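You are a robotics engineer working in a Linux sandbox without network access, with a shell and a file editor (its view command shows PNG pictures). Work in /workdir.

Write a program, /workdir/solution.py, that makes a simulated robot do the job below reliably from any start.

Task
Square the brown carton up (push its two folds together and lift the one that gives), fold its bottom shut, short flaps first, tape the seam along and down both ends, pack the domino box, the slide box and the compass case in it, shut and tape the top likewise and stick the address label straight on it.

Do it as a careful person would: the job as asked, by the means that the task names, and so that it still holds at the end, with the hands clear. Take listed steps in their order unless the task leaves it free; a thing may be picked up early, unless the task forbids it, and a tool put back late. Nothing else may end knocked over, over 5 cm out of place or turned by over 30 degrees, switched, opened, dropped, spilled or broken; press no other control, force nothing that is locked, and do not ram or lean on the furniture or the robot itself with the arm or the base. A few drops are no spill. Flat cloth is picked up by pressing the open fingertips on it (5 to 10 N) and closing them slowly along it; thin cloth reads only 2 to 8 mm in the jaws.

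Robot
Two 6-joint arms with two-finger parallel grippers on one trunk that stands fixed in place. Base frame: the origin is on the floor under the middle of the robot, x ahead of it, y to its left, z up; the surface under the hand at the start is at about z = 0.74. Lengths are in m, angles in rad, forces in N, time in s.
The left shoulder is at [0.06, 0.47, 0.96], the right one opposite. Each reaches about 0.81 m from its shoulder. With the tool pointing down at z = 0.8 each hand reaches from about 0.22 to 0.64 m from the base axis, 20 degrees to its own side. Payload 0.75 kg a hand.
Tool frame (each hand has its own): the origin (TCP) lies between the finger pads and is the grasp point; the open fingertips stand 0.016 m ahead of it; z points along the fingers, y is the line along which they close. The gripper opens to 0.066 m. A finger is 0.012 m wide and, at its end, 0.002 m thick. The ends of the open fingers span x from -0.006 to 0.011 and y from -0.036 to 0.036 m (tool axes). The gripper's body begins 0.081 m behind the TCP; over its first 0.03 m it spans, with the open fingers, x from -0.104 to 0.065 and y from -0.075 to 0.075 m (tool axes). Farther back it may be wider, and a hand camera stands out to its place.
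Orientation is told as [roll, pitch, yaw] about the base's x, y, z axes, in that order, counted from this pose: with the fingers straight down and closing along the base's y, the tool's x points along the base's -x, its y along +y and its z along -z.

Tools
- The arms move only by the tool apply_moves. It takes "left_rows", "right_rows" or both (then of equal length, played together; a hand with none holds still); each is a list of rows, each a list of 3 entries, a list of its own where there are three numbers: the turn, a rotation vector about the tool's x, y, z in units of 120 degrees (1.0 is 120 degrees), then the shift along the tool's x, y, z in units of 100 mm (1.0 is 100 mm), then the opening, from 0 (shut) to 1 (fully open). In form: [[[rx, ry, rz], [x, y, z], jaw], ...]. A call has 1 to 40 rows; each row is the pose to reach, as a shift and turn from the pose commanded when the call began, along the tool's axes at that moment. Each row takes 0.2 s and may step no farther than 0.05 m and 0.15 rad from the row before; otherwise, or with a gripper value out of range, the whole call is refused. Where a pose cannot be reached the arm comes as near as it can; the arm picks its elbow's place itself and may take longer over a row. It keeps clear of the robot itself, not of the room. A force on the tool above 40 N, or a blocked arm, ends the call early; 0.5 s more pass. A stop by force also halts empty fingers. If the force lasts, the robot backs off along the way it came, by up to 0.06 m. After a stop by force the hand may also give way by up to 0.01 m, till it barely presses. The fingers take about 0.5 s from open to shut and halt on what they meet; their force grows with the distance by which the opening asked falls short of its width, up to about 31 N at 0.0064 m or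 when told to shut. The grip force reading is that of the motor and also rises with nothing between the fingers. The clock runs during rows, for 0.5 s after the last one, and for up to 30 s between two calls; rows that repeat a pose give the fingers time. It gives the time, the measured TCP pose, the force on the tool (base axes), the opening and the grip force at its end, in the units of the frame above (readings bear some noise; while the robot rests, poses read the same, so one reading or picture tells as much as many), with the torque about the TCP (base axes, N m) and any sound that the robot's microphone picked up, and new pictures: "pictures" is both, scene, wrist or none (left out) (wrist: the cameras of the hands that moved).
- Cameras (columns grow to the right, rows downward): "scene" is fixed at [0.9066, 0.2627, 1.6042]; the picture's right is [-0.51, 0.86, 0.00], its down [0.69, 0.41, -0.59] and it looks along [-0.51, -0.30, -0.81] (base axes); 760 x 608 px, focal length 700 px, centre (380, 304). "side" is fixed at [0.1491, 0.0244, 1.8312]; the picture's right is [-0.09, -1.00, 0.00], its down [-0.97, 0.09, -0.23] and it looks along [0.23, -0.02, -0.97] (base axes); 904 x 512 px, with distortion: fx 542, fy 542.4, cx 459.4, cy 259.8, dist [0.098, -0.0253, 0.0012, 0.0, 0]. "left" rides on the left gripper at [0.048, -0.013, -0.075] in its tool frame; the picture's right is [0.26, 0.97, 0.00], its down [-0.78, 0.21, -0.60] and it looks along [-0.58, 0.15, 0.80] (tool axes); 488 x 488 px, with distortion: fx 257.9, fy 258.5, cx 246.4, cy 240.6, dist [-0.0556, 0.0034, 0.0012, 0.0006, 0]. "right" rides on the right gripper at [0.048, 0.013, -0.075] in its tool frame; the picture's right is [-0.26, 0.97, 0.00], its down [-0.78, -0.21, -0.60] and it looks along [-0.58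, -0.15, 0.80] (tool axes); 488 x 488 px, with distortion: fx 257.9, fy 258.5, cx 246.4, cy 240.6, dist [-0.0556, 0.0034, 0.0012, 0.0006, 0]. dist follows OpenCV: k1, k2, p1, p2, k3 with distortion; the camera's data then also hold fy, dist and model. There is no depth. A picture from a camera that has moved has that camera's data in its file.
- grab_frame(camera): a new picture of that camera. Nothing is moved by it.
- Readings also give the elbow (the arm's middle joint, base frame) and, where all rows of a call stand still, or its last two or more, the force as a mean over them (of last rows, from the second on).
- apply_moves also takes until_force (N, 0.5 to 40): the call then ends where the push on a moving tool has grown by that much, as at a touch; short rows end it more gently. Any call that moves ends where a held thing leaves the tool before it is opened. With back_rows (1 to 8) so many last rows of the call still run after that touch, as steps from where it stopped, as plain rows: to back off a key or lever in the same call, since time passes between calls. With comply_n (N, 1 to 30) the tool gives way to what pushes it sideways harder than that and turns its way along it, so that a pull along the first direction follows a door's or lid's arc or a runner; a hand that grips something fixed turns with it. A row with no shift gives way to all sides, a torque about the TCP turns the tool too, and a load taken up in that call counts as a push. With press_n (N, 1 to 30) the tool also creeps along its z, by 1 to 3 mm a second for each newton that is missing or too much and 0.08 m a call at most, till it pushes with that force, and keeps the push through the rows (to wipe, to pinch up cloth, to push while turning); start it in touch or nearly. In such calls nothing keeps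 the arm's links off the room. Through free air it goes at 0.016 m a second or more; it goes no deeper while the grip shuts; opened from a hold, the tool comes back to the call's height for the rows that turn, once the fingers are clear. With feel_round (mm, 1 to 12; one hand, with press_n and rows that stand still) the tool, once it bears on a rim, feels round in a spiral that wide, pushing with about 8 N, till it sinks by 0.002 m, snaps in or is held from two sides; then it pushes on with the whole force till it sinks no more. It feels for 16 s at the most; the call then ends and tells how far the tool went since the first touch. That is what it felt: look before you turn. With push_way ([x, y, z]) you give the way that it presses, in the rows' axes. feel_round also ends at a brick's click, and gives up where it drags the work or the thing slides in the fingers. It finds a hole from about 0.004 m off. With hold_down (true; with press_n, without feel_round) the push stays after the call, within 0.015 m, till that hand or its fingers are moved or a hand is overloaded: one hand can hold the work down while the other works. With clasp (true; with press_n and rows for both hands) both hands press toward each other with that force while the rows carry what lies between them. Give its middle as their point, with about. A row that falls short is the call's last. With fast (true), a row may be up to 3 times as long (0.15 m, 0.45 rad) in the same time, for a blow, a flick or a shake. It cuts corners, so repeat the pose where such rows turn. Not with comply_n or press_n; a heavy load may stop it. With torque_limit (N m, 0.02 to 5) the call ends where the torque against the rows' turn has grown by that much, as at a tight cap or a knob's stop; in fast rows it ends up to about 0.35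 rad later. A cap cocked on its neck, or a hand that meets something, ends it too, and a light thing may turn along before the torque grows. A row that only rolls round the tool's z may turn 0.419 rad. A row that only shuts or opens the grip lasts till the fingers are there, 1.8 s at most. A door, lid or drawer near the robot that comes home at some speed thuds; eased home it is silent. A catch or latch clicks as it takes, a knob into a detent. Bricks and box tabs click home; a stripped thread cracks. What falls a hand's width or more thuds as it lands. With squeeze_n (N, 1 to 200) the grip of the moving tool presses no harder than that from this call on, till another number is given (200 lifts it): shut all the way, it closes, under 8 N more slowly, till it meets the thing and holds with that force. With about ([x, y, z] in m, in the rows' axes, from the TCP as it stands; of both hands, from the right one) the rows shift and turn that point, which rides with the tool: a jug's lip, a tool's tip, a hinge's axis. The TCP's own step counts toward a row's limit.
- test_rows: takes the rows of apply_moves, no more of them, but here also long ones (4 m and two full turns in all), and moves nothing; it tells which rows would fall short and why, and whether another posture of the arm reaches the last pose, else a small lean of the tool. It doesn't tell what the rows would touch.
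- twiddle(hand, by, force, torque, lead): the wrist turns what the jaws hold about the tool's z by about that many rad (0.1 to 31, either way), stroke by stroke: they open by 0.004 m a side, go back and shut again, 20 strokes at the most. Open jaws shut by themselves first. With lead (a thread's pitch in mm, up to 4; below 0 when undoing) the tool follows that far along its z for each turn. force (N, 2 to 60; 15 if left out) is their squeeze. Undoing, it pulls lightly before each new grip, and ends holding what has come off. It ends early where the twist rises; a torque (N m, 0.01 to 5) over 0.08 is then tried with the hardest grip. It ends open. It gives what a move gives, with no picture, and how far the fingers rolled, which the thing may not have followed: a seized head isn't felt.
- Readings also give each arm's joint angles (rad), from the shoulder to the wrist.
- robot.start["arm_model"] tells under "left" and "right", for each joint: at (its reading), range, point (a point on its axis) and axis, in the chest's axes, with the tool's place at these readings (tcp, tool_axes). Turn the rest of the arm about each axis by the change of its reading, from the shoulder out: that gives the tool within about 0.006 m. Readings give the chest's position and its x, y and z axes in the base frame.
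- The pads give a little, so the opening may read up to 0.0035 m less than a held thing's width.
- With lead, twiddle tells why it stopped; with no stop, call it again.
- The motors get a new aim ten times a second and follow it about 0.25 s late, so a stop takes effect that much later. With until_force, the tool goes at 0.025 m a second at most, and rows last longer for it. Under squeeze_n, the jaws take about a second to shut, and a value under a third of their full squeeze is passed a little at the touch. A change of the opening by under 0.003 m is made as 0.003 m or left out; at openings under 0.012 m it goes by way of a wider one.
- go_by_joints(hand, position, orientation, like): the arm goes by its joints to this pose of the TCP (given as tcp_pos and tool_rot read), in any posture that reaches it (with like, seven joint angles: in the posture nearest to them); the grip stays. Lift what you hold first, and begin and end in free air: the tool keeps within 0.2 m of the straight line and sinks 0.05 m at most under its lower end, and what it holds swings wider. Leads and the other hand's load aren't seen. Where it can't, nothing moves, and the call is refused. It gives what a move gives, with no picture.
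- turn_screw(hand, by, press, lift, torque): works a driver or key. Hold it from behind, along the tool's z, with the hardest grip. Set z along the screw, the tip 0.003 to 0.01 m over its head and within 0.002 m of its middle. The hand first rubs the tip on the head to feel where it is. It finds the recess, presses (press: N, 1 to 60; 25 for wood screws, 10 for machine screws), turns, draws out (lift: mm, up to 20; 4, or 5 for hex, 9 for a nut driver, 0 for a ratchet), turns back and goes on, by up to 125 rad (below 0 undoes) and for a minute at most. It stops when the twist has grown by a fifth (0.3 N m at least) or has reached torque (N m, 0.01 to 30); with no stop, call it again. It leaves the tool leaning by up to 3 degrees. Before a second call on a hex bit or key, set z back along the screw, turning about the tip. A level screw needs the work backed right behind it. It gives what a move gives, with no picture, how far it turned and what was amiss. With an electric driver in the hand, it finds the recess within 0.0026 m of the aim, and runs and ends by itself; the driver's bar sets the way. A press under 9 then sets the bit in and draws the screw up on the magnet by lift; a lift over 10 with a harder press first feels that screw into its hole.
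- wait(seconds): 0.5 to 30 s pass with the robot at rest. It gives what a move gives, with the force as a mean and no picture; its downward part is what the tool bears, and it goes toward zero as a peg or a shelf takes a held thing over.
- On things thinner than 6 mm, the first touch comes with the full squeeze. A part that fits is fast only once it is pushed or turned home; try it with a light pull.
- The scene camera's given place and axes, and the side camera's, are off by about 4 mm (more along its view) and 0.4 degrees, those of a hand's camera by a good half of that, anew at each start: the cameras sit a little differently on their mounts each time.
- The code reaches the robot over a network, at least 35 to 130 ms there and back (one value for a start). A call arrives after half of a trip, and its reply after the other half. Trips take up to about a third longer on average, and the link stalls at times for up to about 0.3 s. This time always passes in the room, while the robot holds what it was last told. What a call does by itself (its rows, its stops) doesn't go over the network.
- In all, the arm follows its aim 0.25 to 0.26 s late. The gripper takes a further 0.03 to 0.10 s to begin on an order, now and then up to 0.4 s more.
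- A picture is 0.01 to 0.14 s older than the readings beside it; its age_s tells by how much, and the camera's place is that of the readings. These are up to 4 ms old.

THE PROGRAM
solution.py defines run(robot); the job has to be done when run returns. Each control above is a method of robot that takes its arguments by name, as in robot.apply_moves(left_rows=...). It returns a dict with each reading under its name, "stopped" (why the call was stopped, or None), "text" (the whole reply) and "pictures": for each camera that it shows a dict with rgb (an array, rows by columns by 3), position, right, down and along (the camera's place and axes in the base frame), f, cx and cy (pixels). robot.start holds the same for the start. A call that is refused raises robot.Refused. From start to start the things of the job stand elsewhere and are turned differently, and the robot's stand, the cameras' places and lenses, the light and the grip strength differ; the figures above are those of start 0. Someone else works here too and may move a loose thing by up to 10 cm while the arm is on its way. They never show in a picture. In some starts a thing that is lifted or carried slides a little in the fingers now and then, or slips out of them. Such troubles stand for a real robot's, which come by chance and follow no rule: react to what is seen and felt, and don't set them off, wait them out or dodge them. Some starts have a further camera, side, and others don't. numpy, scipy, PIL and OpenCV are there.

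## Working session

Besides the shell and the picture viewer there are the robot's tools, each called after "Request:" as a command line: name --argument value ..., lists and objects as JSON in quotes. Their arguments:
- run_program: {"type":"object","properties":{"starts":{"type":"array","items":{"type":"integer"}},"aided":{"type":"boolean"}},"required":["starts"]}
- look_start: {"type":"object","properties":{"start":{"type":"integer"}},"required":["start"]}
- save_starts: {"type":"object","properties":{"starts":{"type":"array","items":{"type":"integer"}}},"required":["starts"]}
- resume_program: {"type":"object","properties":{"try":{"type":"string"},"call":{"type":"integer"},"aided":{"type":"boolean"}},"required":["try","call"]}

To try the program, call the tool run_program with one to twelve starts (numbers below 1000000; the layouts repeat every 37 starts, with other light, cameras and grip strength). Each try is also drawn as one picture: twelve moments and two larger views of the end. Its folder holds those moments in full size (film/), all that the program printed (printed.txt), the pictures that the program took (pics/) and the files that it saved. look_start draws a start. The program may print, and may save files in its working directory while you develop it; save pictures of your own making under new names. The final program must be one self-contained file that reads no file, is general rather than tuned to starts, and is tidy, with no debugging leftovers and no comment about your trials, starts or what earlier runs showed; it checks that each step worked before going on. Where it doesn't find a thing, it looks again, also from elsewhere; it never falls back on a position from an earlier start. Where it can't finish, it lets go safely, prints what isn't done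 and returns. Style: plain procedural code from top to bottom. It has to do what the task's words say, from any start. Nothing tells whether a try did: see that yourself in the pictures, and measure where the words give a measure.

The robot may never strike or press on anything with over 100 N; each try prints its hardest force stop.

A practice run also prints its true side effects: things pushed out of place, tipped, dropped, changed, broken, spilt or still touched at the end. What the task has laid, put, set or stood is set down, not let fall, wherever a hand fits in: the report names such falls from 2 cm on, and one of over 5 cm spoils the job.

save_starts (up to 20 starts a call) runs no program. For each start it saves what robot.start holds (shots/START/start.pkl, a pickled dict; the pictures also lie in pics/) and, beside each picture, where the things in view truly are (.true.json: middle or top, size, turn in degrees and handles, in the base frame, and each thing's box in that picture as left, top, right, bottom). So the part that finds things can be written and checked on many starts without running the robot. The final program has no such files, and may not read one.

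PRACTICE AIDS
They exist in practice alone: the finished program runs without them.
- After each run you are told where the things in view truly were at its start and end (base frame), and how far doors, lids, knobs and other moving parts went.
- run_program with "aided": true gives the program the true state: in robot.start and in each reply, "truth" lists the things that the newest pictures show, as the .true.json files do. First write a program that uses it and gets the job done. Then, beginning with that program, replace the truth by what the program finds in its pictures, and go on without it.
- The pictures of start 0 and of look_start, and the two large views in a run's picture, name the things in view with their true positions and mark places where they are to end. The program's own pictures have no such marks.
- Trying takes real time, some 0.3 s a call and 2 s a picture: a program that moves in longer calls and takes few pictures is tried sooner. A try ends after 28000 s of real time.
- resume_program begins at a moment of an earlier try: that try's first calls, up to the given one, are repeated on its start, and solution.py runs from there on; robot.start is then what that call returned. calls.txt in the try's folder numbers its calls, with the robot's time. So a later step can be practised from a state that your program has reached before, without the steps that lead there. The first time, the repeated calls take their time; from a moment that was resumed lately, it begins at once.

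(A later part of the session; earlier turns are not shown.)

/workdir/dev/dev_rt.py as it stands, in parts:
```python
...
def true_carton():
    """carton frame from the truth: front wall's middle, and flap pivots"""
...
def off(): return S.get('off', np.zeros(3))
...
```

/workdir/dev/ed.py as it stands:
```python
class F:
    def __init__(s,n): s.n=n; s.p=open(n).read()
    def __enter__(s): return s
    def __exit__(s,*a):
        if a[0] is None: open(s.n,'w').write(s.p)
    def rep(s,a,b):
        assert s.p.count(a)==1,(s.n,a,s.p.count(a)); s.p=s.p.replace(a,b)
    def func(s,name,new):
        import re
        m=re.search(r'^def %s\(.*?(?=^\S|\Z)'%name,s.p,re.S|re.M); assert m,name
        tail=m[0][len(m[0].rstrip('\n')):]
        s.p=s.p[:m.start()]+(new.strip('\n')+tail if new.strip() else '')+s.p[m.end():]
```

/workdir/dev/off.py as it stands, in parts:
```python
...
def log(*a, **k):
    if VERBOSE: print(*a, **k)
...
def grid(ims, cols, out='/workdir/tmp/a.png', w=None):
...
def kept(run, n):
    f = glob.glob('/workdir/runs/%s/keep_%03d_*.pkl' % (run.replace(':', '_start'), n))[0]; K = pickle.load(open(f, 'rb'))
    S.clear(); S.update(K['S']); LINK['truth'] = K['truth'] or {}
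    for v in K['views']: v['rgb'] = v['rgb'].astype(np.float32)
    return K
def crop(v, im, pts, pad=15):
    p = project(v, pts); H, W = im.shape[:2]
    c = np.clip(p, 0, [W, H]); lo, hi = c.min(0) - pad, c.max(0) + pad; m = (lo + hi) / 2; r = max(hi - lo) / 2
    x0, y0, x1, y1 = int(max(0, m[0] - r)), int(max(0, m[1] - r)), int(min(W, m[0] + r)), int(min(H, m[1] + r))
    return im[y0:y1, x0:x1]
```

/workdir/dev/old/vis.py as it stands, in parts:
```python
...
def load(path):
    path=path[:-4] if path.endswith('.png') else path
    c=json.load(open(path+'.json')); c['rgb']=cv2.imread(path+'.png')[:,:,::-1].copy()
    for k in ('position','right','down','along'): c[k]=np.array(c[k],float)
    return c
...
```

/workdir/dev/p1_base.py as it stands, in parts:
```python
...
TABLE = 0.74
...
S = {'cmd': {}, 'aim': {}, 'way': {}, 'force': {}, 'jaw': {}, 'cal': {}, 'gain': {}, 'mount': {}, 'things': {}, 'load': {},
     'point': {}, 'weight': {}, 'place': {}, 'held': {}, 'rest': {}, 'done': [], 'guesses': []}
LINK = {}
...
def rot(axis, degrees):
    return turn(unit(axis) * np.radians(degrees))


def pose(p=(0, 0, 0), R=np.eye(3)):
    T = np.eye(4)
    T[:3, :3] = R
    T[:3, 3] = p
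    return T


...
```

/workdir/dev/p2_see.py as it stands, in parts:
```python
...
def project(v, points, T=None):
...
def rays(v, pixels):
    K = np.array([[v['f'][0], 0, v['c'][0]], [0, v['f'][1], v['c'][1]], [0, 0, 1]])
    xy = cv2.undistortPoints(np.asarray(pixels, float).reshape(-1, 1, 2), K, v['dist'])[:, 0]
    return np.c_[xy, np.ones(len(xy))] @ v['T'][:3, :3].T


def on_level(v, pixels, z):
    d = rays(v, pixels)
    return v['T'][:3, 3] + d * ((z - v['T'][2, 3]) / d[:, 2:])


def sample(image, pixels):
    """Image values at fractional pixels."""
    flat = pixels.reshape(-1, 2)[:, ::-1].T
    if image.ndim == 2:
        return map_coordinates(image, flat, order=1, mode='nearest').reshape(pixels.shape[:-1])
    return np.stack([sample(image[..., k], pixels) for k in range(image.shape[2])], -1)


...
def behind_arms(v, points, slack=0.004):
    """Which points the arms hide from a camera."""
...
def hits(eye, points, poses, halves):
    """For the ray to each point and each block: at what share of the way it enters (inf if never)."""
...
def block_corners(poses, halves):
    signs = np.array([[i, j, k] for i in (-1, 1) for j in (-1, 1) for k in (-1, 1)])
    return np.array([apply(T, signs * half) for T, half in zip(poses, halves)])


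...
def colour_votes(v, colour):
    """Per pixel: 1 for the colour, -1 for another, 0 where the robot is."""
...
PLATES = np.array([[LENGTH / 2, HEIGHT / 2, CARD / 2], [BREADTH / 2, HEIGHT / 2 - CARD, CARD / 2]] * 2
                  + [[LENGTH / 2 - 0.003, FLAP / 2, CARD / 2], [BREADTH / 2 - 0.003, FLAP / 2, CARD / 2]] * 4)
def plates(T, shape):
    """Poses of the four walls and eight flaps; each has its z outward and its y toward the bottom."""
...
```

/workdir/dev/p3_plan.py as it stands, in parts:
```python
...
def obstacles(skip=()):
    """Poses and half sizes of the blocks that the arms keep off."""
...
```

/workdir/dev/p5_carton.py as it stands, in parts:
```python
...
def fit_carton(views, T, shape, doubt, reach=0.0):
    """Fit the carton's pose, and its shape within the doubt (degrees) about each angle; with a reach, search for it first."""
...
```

```bash
cd /workdir/dev; ls ../runs/082_start34/keep* ../runs/082_start10/keep* | xargs -n1 basename | tr '\n' ' '; grep -n "" ../runs/082_start10/log.txt | cut -c1-170 | sed -n '/MARK 4/,/TROUBLE 1/p'
```

```text
keep_061_things.pkl keep_084_fit.pkl keep_093_fit.pkl keep_099_fit.pkl keep_119_fit.pkl keep_125_fit.pkl keep_134_fit.pkl keep_140_fit.pkl keep_149_fit.pkl keep_155_fit.pkl keep_174_fit.pkl keep_180_fit.pkl keep_189_fit.pkl keep_195_fit.pkl keep_231_fit.pkl keep_237_fit.pkl keep_251_fit.pkl keep_258_fit.pkl keep_277_fit.pkl keep_283_fit.pkl keep_299_fit.pkl keep_313_fit.pkl keep_319_fit.pkl keep_325_fit.pkl keep_341_fit.pkl keep_347_fit.pkl keep_363_fit.pkl keep_369_fit.pkl keep_385_fit.pkl keep_391_fit.pkl keep_407_fit.pkl keep_413_fit.pkl keep_060_things.pkl keep_066_fit.pkl keep_075_fit.pkl keep_081_fit.pkl keep_118_fit.pkl keep_124_fit.pkl keep_138_fit.pkl keep_145_fit.pkl keep_164_fit.pkl keep_170_fit.pkl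 keep_180_fit.pkl keep_196_fit.pkl keep_202_fit.pkl keep_218_fit.pkl keep_224_fit.pkl keep_240_fit.pkl keep_246_fit.pkl keep_262_fit.pkl keep_268_fit.pkl keep_284_fit.pkl keep_290_fit.pkl 77:== MARK 4 231
78:  enter right stand_up 0.42 4
79:  FIT [ 0.46  -0.026  0.818] yaw -83 82,0,-2,2,1,0,0,-1,-1 0.71 136/157 80/109 9/26 13/25 err [-4 -5  0] dev [1 1 1]
80:     C [0.279, 0.001, 0.865] yaw -90.0 tilt 90 corner 82 82 bottom 0,-0,0,0 top ?,-0,0,?
81:  FIT [ 0.352 -0.015  0.865] yaw -90 83,0,1,-3,0,0,0,-1,-0 0.36 28/62 46/161 52/96 27/86 err [-3 -5  1] dev [2 1 1]
82:  FIT [ 0.466 -0.049  0.864] yaw -98 75,3,2,1,1,0,0,-1,-1 0.07 6/114 18/156 9/141 3/102 err [111 -39  -1] dev [16 20  1]
83:  FIT [ 0.597 -0.056  0.818] yaw -113 79,0,-1,1,1,0,2,-3,-1 0.09 18/121 11/98 6/103 2/62 err [216 -35 -74] dev [145  52 132]
84:STEP 4 standing it up done t=323 real 46 
85:== MARK 5 251
86:  THING domino box   [0.389 0.436] 23 err [-3.3 -4.8] 1.3 spread [1.4 1. ] 0/0 43/51
87:  THING compass case [ 0.429 -0.371] 17 err [-2.8 -2.1] 1.6 spread [0.7 0.7] 18/18 23/22
88:  THING tape gun     [ 0.443 -0.219] 9 err [-2.6 -3.1] 0.3 spread [0.4 0.3] 126/148 78/75
89:  THING label        [0.589 0.324] -59 err [-5.1 -7.4] 0.3 spread [0.9 0.7] 52/53 37/44
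90:  THING slide box    [0.334 0.313] 169 err [-2.9 -6. ] 0.4 spread [0.6 0.6] 31/34 33/56
91:  enter left fold_first_flap 0.47 0
92:  FIT [ 0.351 -0.016  0.864] yaw -90 82,0,2,-4,3,0,0,-1,-0 0.33 25/59 37/134 13/21 32/88 err [-3 -6  0] dev [2 1 1]
93:  FIT [ 0.432 -0.044  0.865] yaw -98 83,1,0,-3,-1,0,0,-1,-0 0.07 13/128 11/139 6/49 3/126 err [ 79 -34   1] dev [17 10  1]
94:     C [0.288, -0.009, 0.864] yaw -90.0 tilt 90 corner 83 83 bottom 0,-0,0,0 top 0,?,0,0
95:  enter right fold_first_flap 0.18 1
96:     C [0.297, -0.006, 0.864] yaw -87.0 tilt 90 corner 87 87 bottom -2,112,-2,0 top -1,-0,?,0
97:     C [0.296, -0.007, 0.864] yaw -87.0 tilt 90 corner 87 87 bottom -2,68,-2,0 top -0,-0,?,0
98:  FIT [ 0.368 -0.011  0.865] yaw -87 88,4,72,-7,-2,0,0,-1,-0 0.33 57/95 29/140 66/115 25/159 err [-5 -4  0] dev [3 1 1]
99:  FIT [ 0.438 -0.013  0.864] yaw -90 88,2,73,0,1,0,0,-1,-0 0.09 18/113 3/126 19/165 13/158 err [66 -6  0] dev [5 2 2]
100:   flap 4 4:-70 4:-68 4:-70 -16:-82
101:   flap 6 -6:-77 36:-47 40:-48 32:-50
102:   flap 5 72:29 72:29 72:29 76:22
103:   flap 7 -2:36 0:43 -2:36 -4:34
104:  FIT [ 0.368 -0.011  0.865] yaw -87 88,5,73,36,-2,0,0,-1,-0 0.31 35/76 23/125 59/97 22/133 err [-8 -4 -1] dev [21  2  6]
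105:  FIT [ 0.369 -0.011  0.864] yaw -87 88,3,72,36,2,0,0,-1,-0 0.34 34/79 27/132 74/118 32/137 err [-7 -5 -2] dev [21  1  6]
106:  FIT [ 0.472 -0.082  0.865] yaw -129 86,5,72,36,-0,0,0,-1,-0 0.11 15/170 19/112 12/83 8/97 err [103 -67  -1] dev [80 46  6]
107:   flap 4 2:-60 2:-60 4:-68 -4:-84
108:   flap 6 36:-55 36:-55 36:-55 32:-57
109:   flap 5 72:22 72:22 72:22 76:15
110:   flap 7 1:52 1:52 4:46 0:39
111:  FIT [ 0.369 -0.011  0.864] yaw -88 88,3,72,39,3,0,0,-1,-0 0.36 36/79 31/128 67/112 36/135 err [-7 -5 -2] dev [22  1  7]
112:TROUBLE 0 a short flap is not under the long ones @ shut_flaps:1795 #283
113:     T domino box [0.392, 0.441, 0.758] yaw 22.0 tilt 0 [0.74, 0.776]
114:     T slide box [0.337, 0.319, 0.758] yaw -11.0 tilt 0 [0.74, 0.776]
115:     T compass case [0.432, -0.369, 0.755] yaw -165.0 tilt 0 [0.74, 0.77]
116:     T address label [0.594, 0.331, 0.815] yaw -59.0 tilt 0 [0.814, 0.816]
117:     C [0.296, -0.007, 0.864] yaw -87.0 tilt 90 corner 87 87 bottom -2,68,-2,0 top -0,-0,?,0
118:  FIT [ 0.37  -0.011  0.863] yaw -87 87,3,71,41,3,0,0,-1,-0 0.37 38/74 37/145 53/104 23/64 err [-7 -5 -3] dev [22  2  7]
119:  FIT [ 0.471 -0.079  0.864] yaw -128 80,6,72,40,3,0,0,-1,-0 0.08 10/169 13/118 11/109 11/120 err [ 99 -72  -2] dev [75 55  7]
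120:  FIT [ 0.445 -0.015  0.864] yaw -91 83,-1,2,-2,6,0,0,-1,-0 0.08 23/157 10/154 13/163 6/127 err [ 71 -14   4] dev [ 7 28 21]
121:  FIT [ 0.443 -0.017  0.864] yaw -94 87,1,73,-7,4,0,0,-1,-0 0.11 24/136 15/158 14/165 12/124 err [ 71 -10  -1] dev [14 10  1]
122:  FIT [ 0.486 -0.02   0.863] yaw -103 88,30,91,25,85,0,0,-1,-0 0.11 10/92 13/132 26/123 4/123 err [114 -19 -10] dev [30 33 25]
123:  FIT [ 0.502 -0.022  0.864] yaw -99 90,53,89,53,89,0,0,-1,-0 0.08 6/137 10/127 21/108 2/108 err [129 -20 -14] dev [32 33 24]
124:  FIT [ 0.49  -0.02   0.864] yaw -101 87,88,90,90,90,0,0,-1,-0 0.08 18/162 10/167 19/124 2/127 err [116 -18 -21] dev [41 33 21]
125:   flap 4 2:-42 2:-42 4:-48 -4:-55
126:   flap 6 41:-64 32:-43 36:-47 28:-49
127:   flap 5 71:41 72:42 71:41 68:29
128:   flap 7 2:37 4:39 2:37 0:33
129:  FIT [ 0.37  -0.011  0.863] yaw -87 87,3,71,32,3,0,0,-1,0 0.39 38/72 37/147 51/80 23/65 err [-6 -4 -2] dev [18  2  5]
130:  THING slide box    [0.334 0.313] 170 err [-2.6 -5.8] 0.9 spread [0.5 0.5] 48/65 35/56 7/32 0/0
131:  THING domino box   [0.389 0.435] 23 err [-3.  -5.9] 0.6 spread [0.8 0.6] 42/69 45/51
132:  THING compass case [ 0.428 -0.371] 17 err [-3.5 -2.3] 2.0 spread [0.6 0.6] 48/50 14/15
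133:  THING tape gun     [ 0.444 -0.219] 9  spread [0.4 0.3] 131/161 104/115
134:  THING label        [0.589 0.323] -59 err [-5.4 -7.5] 0.0 spread [0.8 0.7] 51/53 40/44
135:  THING slide box    [0.334 0.313] -11 err [-2.8 -6. ] 0.4 spread [0.5 0.5] 48/65 35/56
136:  enter left fold_other_flaps 0.3 1
137:  enter right fold_other_flaps 0.45 0
138:  FIT [ 0.373 -0.008  0.864] yaw -87 80,5,69,32,0,0,0,-1,0 0.20 22/75 8/111 20/44 8/33 err [ 8 -6 -1] dev [19  2  5]
139:  FIT [ 0.42  -0.096  0.863] yaw -132 84,8,71,32,3,0,0,-1,0 0.08 11/130 8/89 9/72 0/37 err [ 63 -87  -2] dev [75 42  5]
140:  FIT [ 0.363 -0.022  0.863] yaw -90 80,1,69,32,3,0,0,-1,-0 0.25 13/60 10/127 69/122 19/119 err [11 -7 -3] dev [19  2  5]
141:  FIT [ 0.493 -0.007  0.863] yaw -70 84,4,72,35,4,0,0,-1,0 0.11 16/112 16/127 12/150 19/157 err [138   6  -3] dev [59 30  5]
142:  FIT [ 0.357 -0.02   0.862] yaw -93 82,1,70,32,4,0,0,-1,-0 0.32 19/54 19/145 91/152 18/92 err [ 5 -6 -3] dev [18  3  5]
143:  FIT [ 0.501 -0.011  0.863] yaw -79 81,-1,74,35,3,0,0,-1,0 0.13 17/141 25/157 22/162 17/166 err [147   3  -3] dev [41 16  5]
144:TROUBLE 1 the carton is not as it should be @ shut_flaps:1804 fold_other_flaps:1764 meet_carton:1233 find_carton:1224 #325
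```

```bash
cd /workdir/dev; cat > /tmp/votes.py <<'E'
import sys; sys.path.insert(0,'/workdir/dev')
exec(open('/workdir/dev/off.py').read())
ims=[]
for a in sys.argv[1:]:
    run,n=a.rsplit('#'); K=kept(run,int(n))
    P=plates(S['carton'],S['shape']); pts=block_corners(P,PLATES).reshape(-1,3)
    row=[];row2=[]
    for v in K['views']:
        im=np.clip(v['rgb'],0,255).astype(np.uint8); vo=colour_votes(v,is_card)
        m=im.copy(); m[vo>0]=(0.5*m[vo>0]+[0,127,0]).astype(np.uint8); m[vo==0]=(0.5*m[vo==0]+[0,0,127]).astype(np.uint8)
        row.append(cv2.resize(crop(v,im,pts,25),(380,380))); row2.append(cv2.resize(crop(v,m,pts,25),(380,380)))
    ims+=row+row2
grid(ims,4)
E
python3 /tmp/votes.py 082:34#164 082:10#277
```

```text
(no output)
```

View /workdir/tmp/a.png

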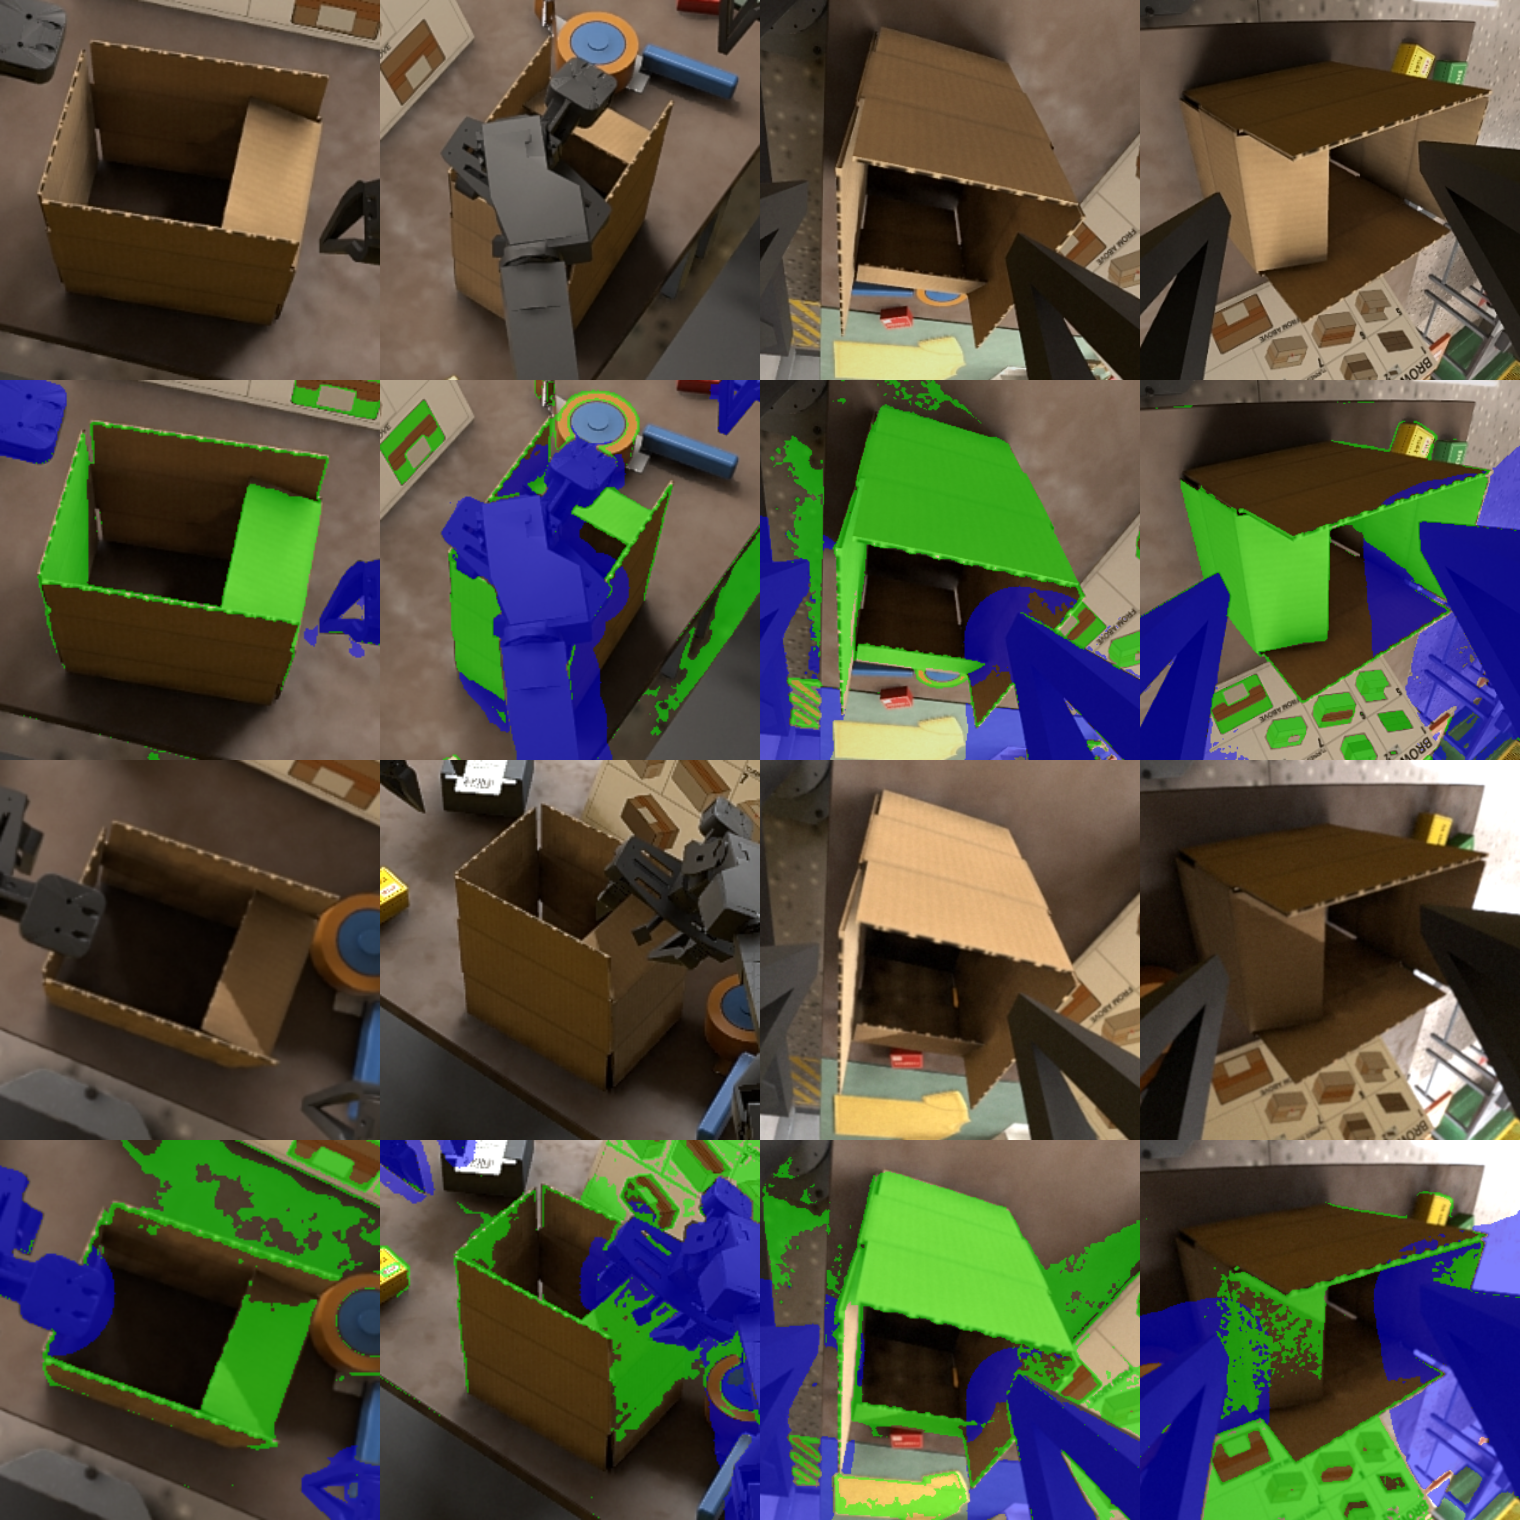

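```bash
cd /workdir/dev; ls ../runs | wc -l; ls ../runs/*/keep_*_fit.pkl | awk -F/ '{print $3}' | sort | uniq -c | awk '$1>=12' | tr '\n' ' '; du -sh ../runs; df -h /workdir | tail -1; grep -n "def is_table" -A4 p*.py; cat p2t_things.py | sed -n 1,60p
```

```text
104
     12 064_start9      16 066_start0      16 066_start2      16 066_start9      28 068_start2      24 074_start2      49 076_start12      22 076_start17      18 076_start3      25 076_start5      41 076_start9      57 079_start1      44 079_start12      37 079_start16      45 079_start17      27 079_start22      17 079_start3      27 079_start5      42 079_start7      45 082_start1      31 082_start10      39 082_start22      18 082_start25      37 082_start3      42 082_start30      20 082_start34      39 082_start7 15G	../runs
/dev/vda        252G   17G   65G  21% /
p2t_things.py:22:def is_table(rgb):
p2t_things.py-23-    r, g, b = np.moveaxis(np.log(rgb + 1), -1, 0)
p2t_things.py-24-    return (r - g > 0.09) & (r - g < 0.3) & (g - b > 0.07) & (g - b < 0.3)
p2t_things.py-25-
p2t_things.py-26-


# -------------------------------------------------------- the other things

def tinted(low, high, least, light=0.12):
    """Test for a range of hues (degrees) with some saturation and brightness."""
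    def colour(rgb):
        h, s, v = hsv(rgb)
        return ((h - low) % 360 < high - low) & (s > least) & (v > light)
    return colour


def is_white(rgb):
    _, s, v = hsv(rgb)
    return (s < 0.17) & (v > 0.6)


def is_slate(rgb):
    return (rgb[..., 2] > 0.93 * rgb[..., 0]) & (rgb[..., 2] > 0.9 * rgb[..., 1]) & (hsv(rgb)[2] < 0.55)


def is_table(rgb):
    r, g, b = np.moveaxis(np.log(rgb + 1), -1, 0)
    return (r - g > 0.09) & (r - g < 0.3) & (g - b > 0.07) & (g - b < 0.3)


def cuboid(middle, half, rounding=0.0):
    """Corners of a block whose edges may be rounded."""
    ways = np.array([unit(np.array(w) + 1e-9) for w in np.ndindex(3, 3, 3) if max(w) == 2]) if rounding else np.zeros((1, 3))
    signs = np.array(list(np.ndindex(2, 2, 2))) * 2 - 1
    return (middle + signs[:, None] * (np.subtract(half, rounding) + rounding * ways)).reshape(-1, 3)


def drum(x, y, radius, low, high):
    return np.array([[x + radius * np.cos(a), y + radius * np.sin(a), z] for a in np.radians(np.arange(0, 360, 10)) for z in (low, high)])


BOXES = {'domino box': (np.array([0.0625, 0.026, 0.018]), tinted(85, 165, 0.35)),
         'slide box': (np.array([0.05, 0.0275, 0.018]), tinted(41, 70, 0.45)),
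         'compass case': (np.array([0.035, 0.028, 0.015]), tinted(335, 374, 0.3))}
# Against nothing but card, a lid is known by its hue even where it glares.
LIDS = {'domino box': tinted(85, 165, 0.1, 0.2), 'slide box': tinted(43, 70, 0.2, 0.4), 'compass case': tinted(335, 374, 0.15, 0.25)}
is_blue, is_tape = tinted(195, 240, 0.3), tinted(18, 44, 0.58)
LABEL = np.array([0.031, 0.0475, 0.0001])

# Each thing: the height of its origin over the table, its coloured solids, and the blocks to keep off.
# The gun's x runs from its handle to its roller, the label's y into its feeder.
KINDS = {name: (half[2], [(cuboid(0, half), colour)], [(np.eye(4), half)]) for name, (half, colour) in BOXES.items()}
KINDS['tape gun'] = (0.029, [(drum(0.036, 0.0085, 0.054, -0.024, 0.024), is_tape), (drum(0.036, 0.0085, 0.036, 0, 0.025), is_blue),
                             (cuboid([-0.093, -0.017, 0], [0.06, 0.011, 0.016], 0.006), is_blue)],
                     [(pose([0.036, 0.0085, 0], rot(Z, a)), np.array([0.054, 0.0224, 0.029])) for a in (0, 45, 90, 135)]
                     + [(pose([-0.085, -0.017, -0.006]), np.array([0.07, 0.012, 0.023])),
                        (pose([0.115, -0.035, 0]), np.array([0.04, 0.028, 0.029]))])
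KINDS['label'] = (0.075, [(cuboid(0, LABEL), is_white), (cuboid([0, 0.037, -0.0375], [0.06, 0.055, 0.0365]), is_slate)],
                  [(pose([0, 0.035, -0.0375]), np.array([0.06, 0.059, 0.0375])), (np.eye(4), LABEL)])


def enters(eye, points, hull):
    """Whether the rays to the points go through a convex solid on their way."""
    start, slope = hull.equations[:, :3] @ eye + hull.equations[:, 3], (points - eye) @ hull.equations[:, :3].T
```

```bash
cd /workdir/dev; cat > /tmp/colstat.py <<'E'
import sys; sys.path.insert(0,'/workdir/dev')
exec(open('/workdir/dev/off.py').read())
VERBOSE=False
out=[]
rng=np.random.default_rng(0)
for run in sorted(glob.glob('/workdir/runs/0[6-8]*')):
    fs=sorted(glob.glob(run+'/keep_*_fit.pkl'))
    if len(fs)<12: continue
    for f in fs[::max(1,len(fs)//14)]:
        K=pickle.load(open(f,'rb')); S.clear(); S.update(K['S']); LINK['truth']=K['truth'] or {}
        P=plates(S['carton'],S['shape']); tr=true_carton()
        if len(tr)<3: continue
        C=np.array([c for c,a in tr.values()])+off()
        E=min((np.array([P[k-k%4+(k+r)%4][:3,3] for k in tr])-C for r in (0,2)),key=lambda E:np.abs(E).sum())
        if np.abs(E).max()>0.008: continue
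        for v in K['views']:
            v['rgb']=cv2.GaussianBlur(v['rgb'].astype(np.float32),(0,0),0.8); eye=v['T'][:3,3]
            lo=project(v,block_corners(P,PLATES).reshape(-1,3)); H,W=v['rgb'].shape[:2]
            a=np.clip(lo.min(0)-25,0,[W-1,H-1]); b=np.clip(lo.max(0)+25,0,[W-1,H-1])
            px=rng.uniform(a,b,(700,2)); G=on_level(v,px,TABLE)
            ok=rays(v,px)[:,2]<-0.1
            big=hits(eye,G,P,PLATES+0.008).min(1); sm=hits(eye,G,P,PLATES-[0.008,0.008,0]); t=sm.min(1)
            pt=eye+(G-eye)*np.minimum(t,1)[:,None]
            ok&=~behind_arms(v,pt,0.02)
            oth=hits(eye,G,*[np.array(x)+(0.015 if i else 0) for i,x in enumerate(obstacles(['carton','table']))]).min(1)
            rgb=sample(v['rgb'],px)
            card=ok&(t<1)&(oth>t); tab=ok&np.isinf(big)&np.isinf(oth)&(G[:,0]>0.3)&(G[:,0]<0.58)&(np.abs(G[:,1])<0.4)
            for lab,m in ((1,card),(0,tab)):
                for c,k in zip(rgb[m],sm.argmin(1)[m]): out.append((os.path.basename(run),v['name'],lab,*c,abs(P[k,2,2]),S['n']))
pickle.dump(out,open('/tmp/col.pkl','wb')); print(len(out))
E
time python3 /tmp/colstat.py
cat > /tmp/colplot.py <<'E'
import pickle, numpy as np, cv2
D=pickle.load(open('/tmp/col.pkl','rb'))
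runs=sorted({d[0] for d in D}); R=np.array([d[0] for d in D]); C=np.array([d[1] for d in D]); A=np.array([d[2:] for d in D])
runs=[r for r in runs if r>='076']
L=np.log(A[:,1:4]+1); ims=[]
for r in runs:
    im=np.full((300,360,3),255,np.uint8)
    for y in (0.26,0.62): cv2.line(im,(0,int(300-y*250)),(360,int(300-y*250)),(200,200,200))
    for g in (3,3.8,5): cv2.line(im,(int((g-2.2)*100),0),(int((g-2.2)*100),300),(200,200,200))
    idx=np.random.permutation(np.flatnonzero(R==r))[:9000]
    for i in idx:
        x,y=int((L[i,1]-2.2)*100),int(300-(L[i,1]-L[i,2])*250)
        if 0<=x<360 and 0<=y<300: im[y,x]=(0,0,255) if A[i,0] else (255,0,0)
    cv2.putText(im,r,(200,14),0,0.5,(0,0,0),1); ims.append(im)
ims+=[ims[0]*0]*(-len(ims)%5)
cv2.imwrite('/workdir/tmp/a.png',np.vstack([np.hstack(ims[k:k+5]) for k in range(0,len(ims),5)]))
E
python3 /tmp/colplot.py
```

```text
349456
real	0m35.817s
user	0m22.140s
sys	0m3.950s
```

View /workdir/tmp/a.png

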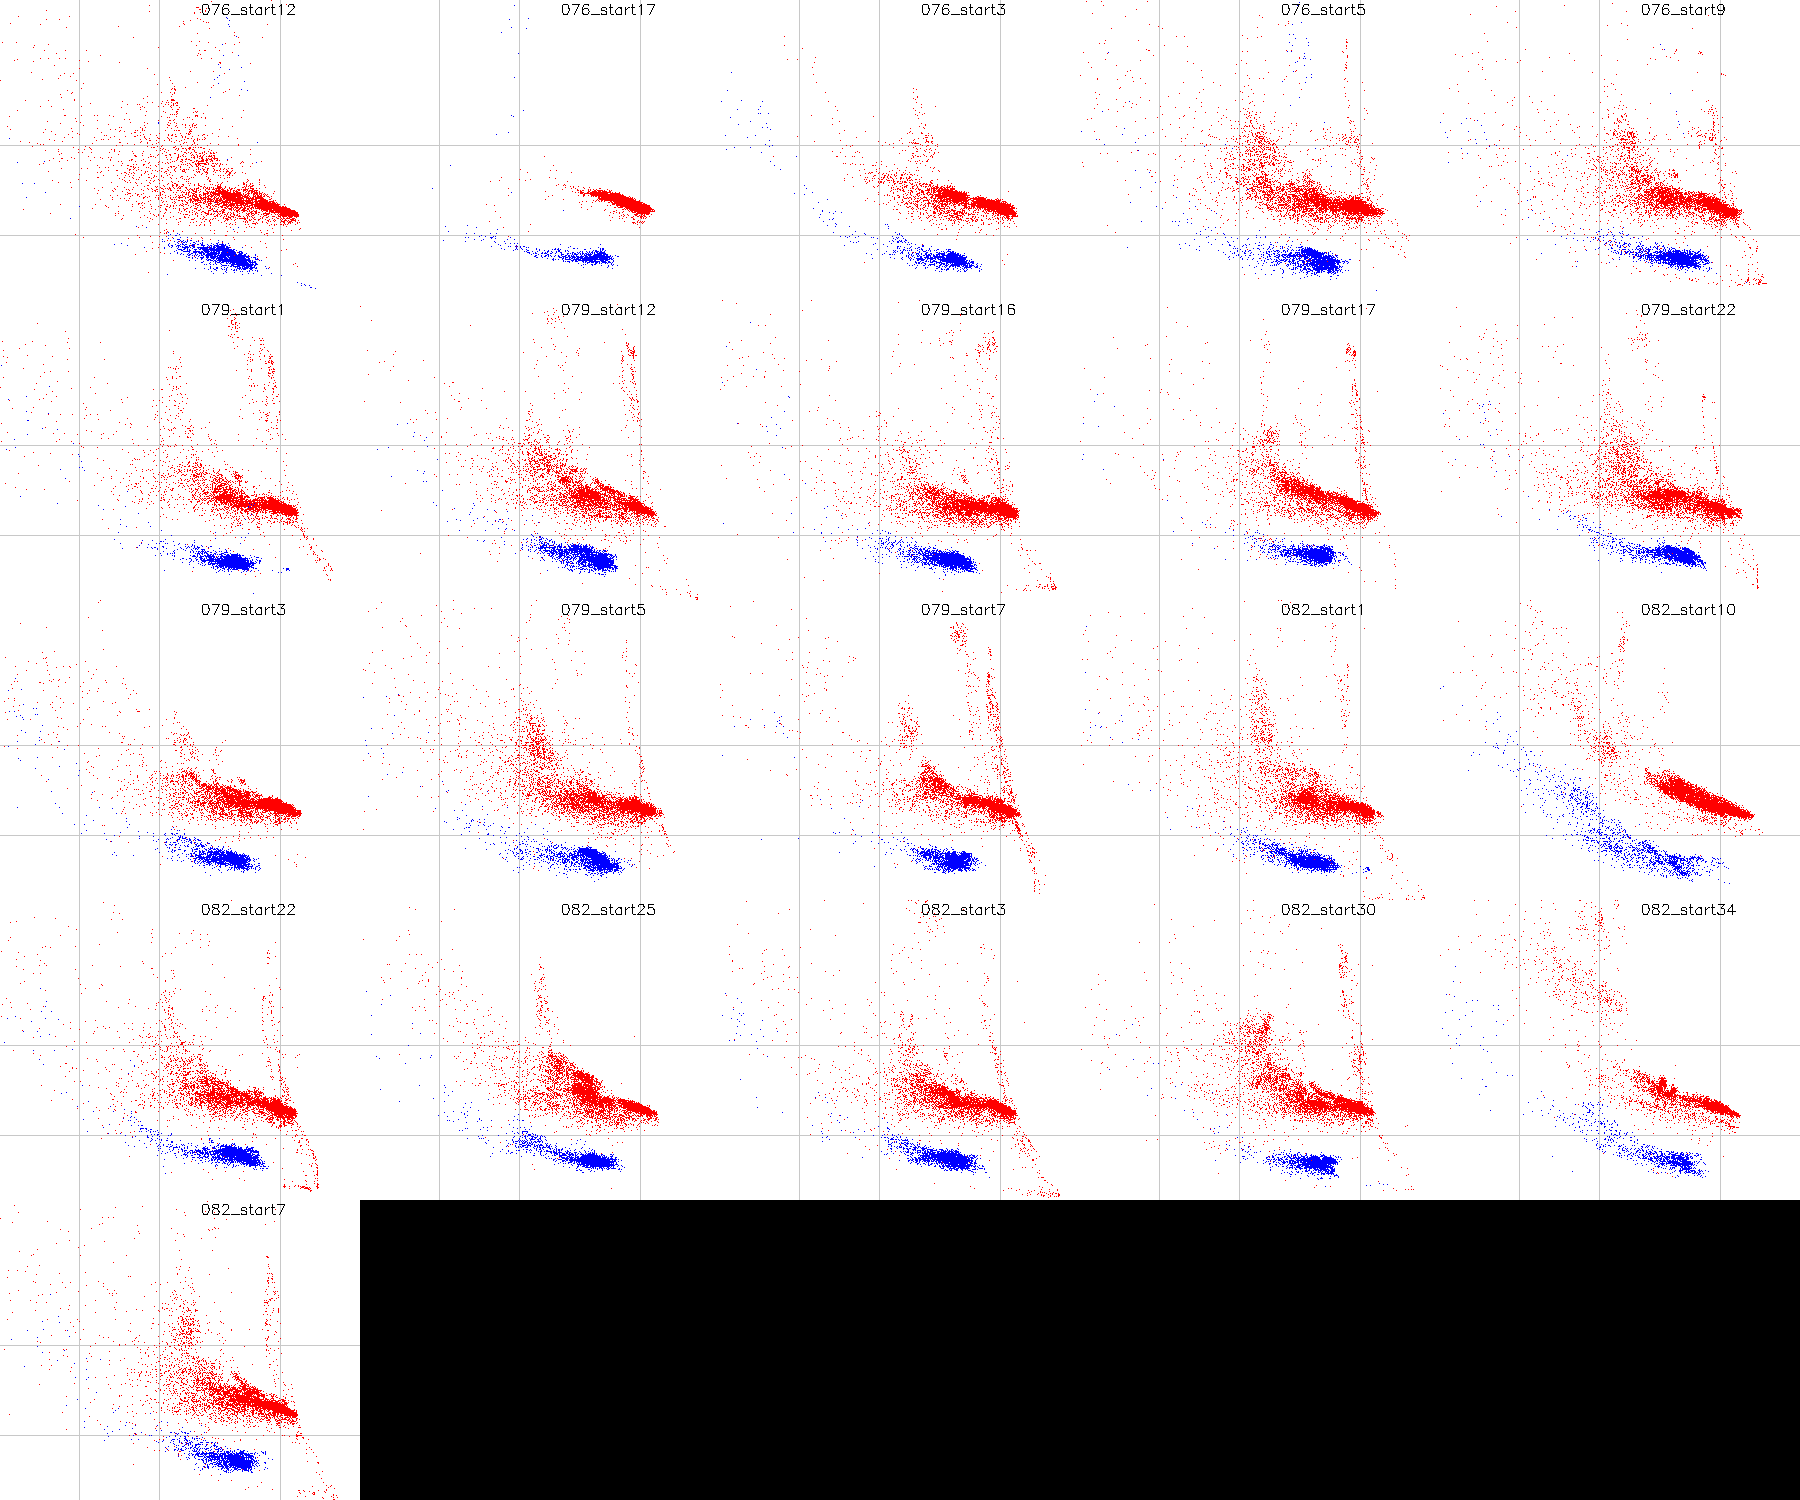

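```bash
cd /workdir/dev; cat > /tmp/colplot2.py <<'E'
import pickle, numpy as np, cv2
D=pickle.load(open('/tmp/col.pkl','rb'))
runs=sorted({d[0] for d in D}); R=np.array([d[0] for d in D]); C=np.array([d[1] for d in D]); A=np.array([d[2:] for d in D])
lab=A[:,0]>0; rgb=A[:,1:4]
lit=rgb[:,1]>28
def ev(m): 
    miss=np.array([1-m[(R==r)&lab&lit].mean() for r in runs]); fa=np.array([m[(R==r)&~lab].mean() for r in runs]); return miss,fa
r,g,b=np.log(rgb+1).T
miss,fa=ev((r-g>0.11)&(r-g<0.36)&(g-b>0.26)&(g-b<0.62)&(g>3.8)); print('old',miss.mean().round(3),miss.max().round(3),fa.mean().round(3),fa.max().round(3))
for o in (20,30,40,60,80):
    r,g,b=np.log(rgb+o).T
    res=[]
    for t in np.arange(0.1,0.3,0.01):
        miss,fa=ev(g-b>t); res.append((miss.mean()+fa.mean()+0.3*(miss.max()+fa.max()),t,miss.mean(),miss.max(),fa.mean(),fa.max()))
    print(o,np.round(min(res),3),'card r-g',np.percentile((r-g)[lab&lit],[1,3,50,97,99]).round(2),'g-b',np.percentile((g-b)[lab&lit],[3,50,90,95,97,99]).round(2), 'tab r-g',np.percentile((r-g)[~lab],[1,50,99]).round(2),'g-b',np.percentile((g-b)[~lab],[1,50,99]).round(2))
r,g,b=np.log(rgb+40).T; ims=[]
for run in ('082_start10','082_start34','082_start25','082_start30','079_start7','082_start22'):
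    im=np.full((450,450,3),255,np.uint8)
    for k in range(9): cv2.line(im,(0,450-k*50),(450,450-k*50),(220,220,220)); cv2.line(im,(k*100,0),(k*100,450),(220,220,220))
    for i in np.random.permutation(np.flatnonzero(R==run))[:12000]:
        x,y=int((r[i]-g[i])*1000),int(450-(g[i]-b[i])*500)
        if 0<=x<450 and 0<=y<450: im[y,x]=((0,0,255) if lit[i] else (0,180,0)) if lab[i] else (255,0,0)
    cv2.putText(im,run,(200,14),0,0.5,(0,0,0),1); ims.append(im)
cv2.imwrite('/workdir/tmp/a.png',np.vstack([np.hstack(ims[k:k+3]) for k in range(0,len(ims),3)]))
E
python3 /tmp/colplot2.py
```

```text
old 0.095 0.166 0.007 0.044
20 [0.074 0.25  0.028 0.051 0.008 0.078] card r-g [0.04 0.16 0.21 0.31 0.4 ] g-b [0.25 0.32 0.37 0.44 0.5  0.7 ] tab r-g [0.12 0.16 0.22] g-b [0.09 0.14 0.23]
30 [0.053 0.22  0.027 0.051 0.004 0.022] card r-g [0.04 0.15 0.2  0.28 0.37] g-b [0.22 0.3  0.33 0.38 0.43 0.62] tab r-g [0.11 0.15 0.18] g-b [0.08 0.12 0.18]
40 [0.048 0.19  0.024 0.047 0.004 0.019] card r-g [0.04 0.14 0.19 0.26 0.35] g-b [0.19 0.28 0.3  0.33 0.38 0.56] tab r-g [0.1  0.13 0.16] g-b [0.08 0.11 0.15]
60 [0.043 0.15  0.021 0.044 0.004 0.017] card r-g [0.03 0.12 0.17 0.23 0.31] g-b [0.16 0.24 0.26 0.28 0.32 0.47] tab r-g [0.08 0.12 0.14] g-b [0.07 0.1  0.13]
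80 [0.039 0.12  0.018 0.039 0.004 0.018] card r-g [0.03 0.1  0.15 0.21 0.28] g-b [0.13 0.21 0.23 0.24 0.27 0.41] tab r-g [0.07 0.1  0.12] g-b [0.06 0.09 0.11]
```

View /workdir/tmp/a.png

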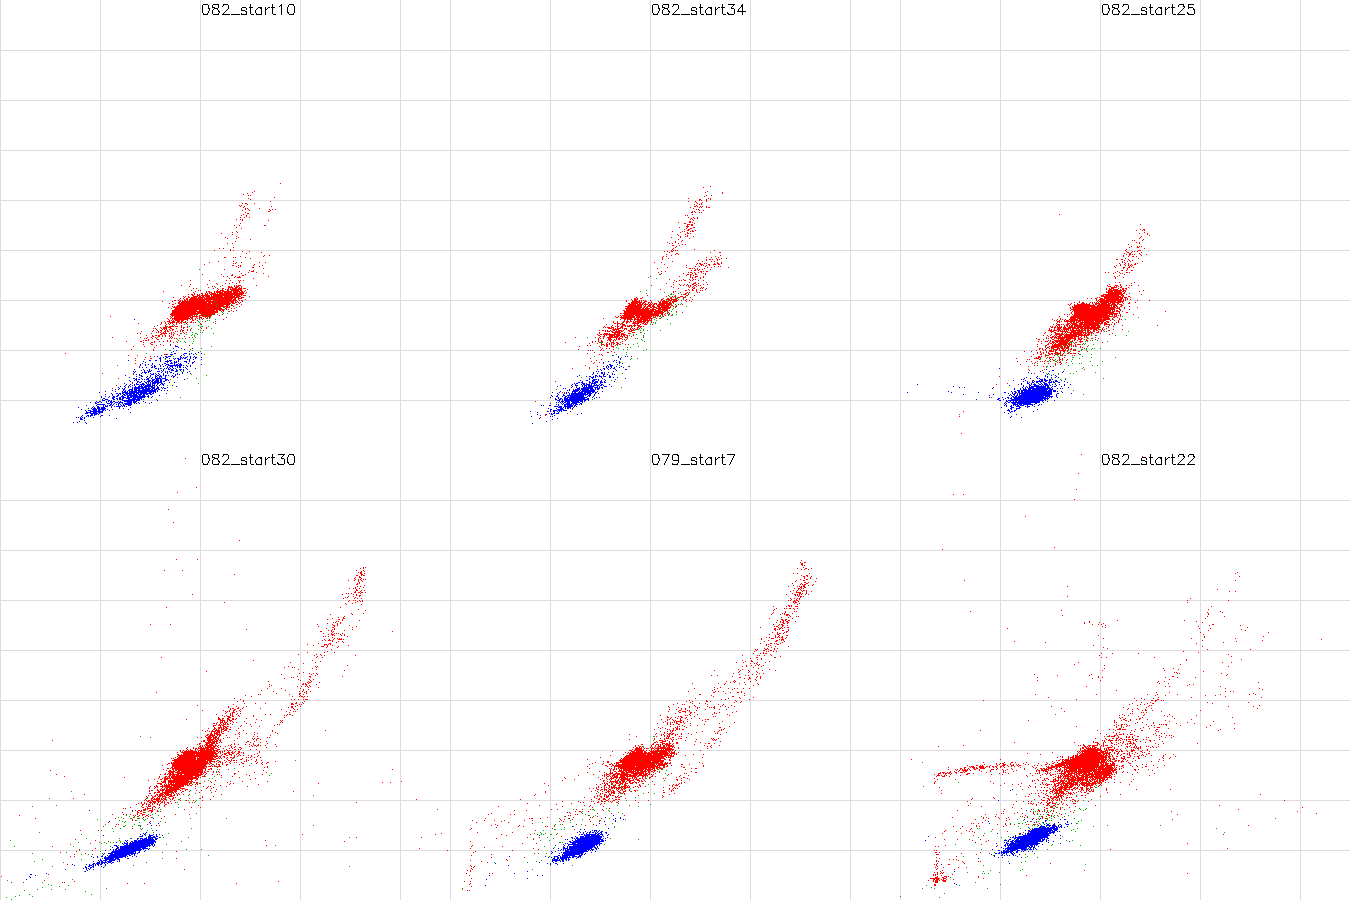

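```bash
cd /workdir/dev; cp -r /workdir/dev/p*.py /tmp/ 2>/dev/null; mkdir -p old/v14; cp p*.py old/v14/; PYTHONPATH=. python3 - <<'E'
from ed import F
with F('p2_see.py') as f:
    f.func('is_card', '''def is_card(rgb):
    """The offset makes up for colours being deeper in the shade."""
    r, g, b = np.moveaxis(np.log(rgb + 60), -1, 0)
    return (r - g > 0.07) & (r - g < 0.245) & (g - b > 0.16) & (g - b < 0.42)
''')
E
cat > /tmp/refit.py <<'E'
import sys; sys.path.insert(0,'/workdir/dev')
exec(open('/workdir/dev/off.py').read())
VERBOSE=False
new=is_card
def old(rgb):
    r, g, b = np.moveaxis(np.log(rgb + 1), -1, 0)
    return (r - g > 0.11) & (r - g < 0.36) & (g - b > 0.26) & (g - b < 0.62) & (g > 3.8)
def err(T,shape):
    P=plates(T,shape); tr=true_carton(); C=np.array([c for c,a in tr.values()])+off()
    E=min((np.array([P[k-k%4+(k+r)%4][:3,3] for k in tr])-C for r in (0,2)),key=lambda E:np.abs(E).sum()); return np.abs(E).max()*1000
rng=np.random.default_rng(0)
for run in sys.argv[1:]:
    fs=sorted(glob.glob('/workdir/runs/'+run.replace(':','_start')+'/keep_*_fit.pkl')); rows=[]
    for f in fs[3::max(1,len(fs)//8)]:
        K=kept(run,int(f.split('_')[-2]))
        if len(true_carton())<3 or err(S['carton'],S['shape'])>12: continue
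        T0=pose(S['carton'][:3,3]+np.r_[rng.normal(0,0.004,2),0],rot(Z,rng.normal(0,2))@S['carton'][:3,:3]); row=[]
        for is_card in (old,new):
            m,T,sh=fit_carton(K['views'],T0,S['shape'],(2,)+(4,)*8); m2,T2,sh2=fit_carton(K['views'],T0,S['shape'],(2,)+(4,)*8,0.13)
            row+=[m,err(T,sh),m2,err(T2,sh2)]
        rows.append(row)
    a=np.array(rows); print(run,len(a),*['| %s match %.2f min %.2f err %.1f max %.1f search ok %d'%(n,a[:,k].mean(),a[:,k].min(),a[:,k+1].mean(),a[:,k+1].max(),(a[:,k+3]<12).sum()) for n,k in (('old',0),('new',4))],flush=True)
E
export OMP_NUM_THREADS=1 OPENBLAS_NUM_THREADS=1; (python3 /tmp/refit.py 082:10 082:34 082:25 082:30 079:12 079:5 > /tmp/r1.txt 2>&1 &  python3 /tmp/refit.py 082:22 082:1 082:3 082:7 079:16 079:17 > /tmp/r2.txt 2>&1; wait); cat /tmp/r1.txt /tmp/r2.txt
```

```text
082:10 2 | old match 0.69 min 0.67 err 6.5 max 6.5 search ok 2 | new match 0.70 min 0.66 err 6.3 max 6.3 search ok 2
082:34 1 | old match 0.38 min 0.38 err 2.8 max 2.8 search ok 1 | new match 0.70 min 0.70 err 1.5 max 1.5 search ok 1
082:25 5 | old match 0.62 min 0.49 err 2.7 max 3.9 search ok 5 | new match 0.68 min 0.64 err 2.6 max 3.3 search ok 5
082:30 7 | old match 0.53 min 0.45 err 6.0 max 8.5 search ok 7 | new match 0.62 min 0.44 err 6.2 max 8.5 search ok 7
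079:12 8 | old match 0.52 min 0.29 err 2.8 max 5.5 search ok 8 | new match 0.56 min 0.38 err 2.8 max 5.5 search ok 8
079:5 6 | old match 0.50 min 0.40 err 3.4 max 4.4 search ok 6 | new match 0.58 min 0.43 err 3.5 max 4.1 search ok 6
082:22 7 | old match 0.55 min 0.36 err 2.9 max 3.8 search ok 7 | new match 0.57 min 0.42 err 3.4 max 4.6 search ok 7
082:1 8 | old match 0.56 min 0.35 err 3.0 max 4.7 search ok 8 | new match 0.62 min 0.34 err 3.1 max 4.7 search ok 8
082:3 8 | old match 0.58 min 0.40 err 2.5 max 3.5 search ok 8 | new match 0.59 min 0.46 err 2.4 max 3.4 search ok 8
082:7 7 | old match 0.55 min 0.48 err 2.2 max 3.4 search ok 7 | new match 0.66 min 0.46 err 2.5 max 3.2 search ok 7
079:16 8 | old match 0.61 min 0.37 err 4.4 max 5.1 search ok 8 | new match 0.61 min 0.36 err 4.3 max 5.0 search ok 8
079:17 8 | old match 0.54 min 0.39 err 2.6 max 4.4 search ok 8 | new match 0.60 min 0.40 err 2.2 max 4.4 search ok 8
```

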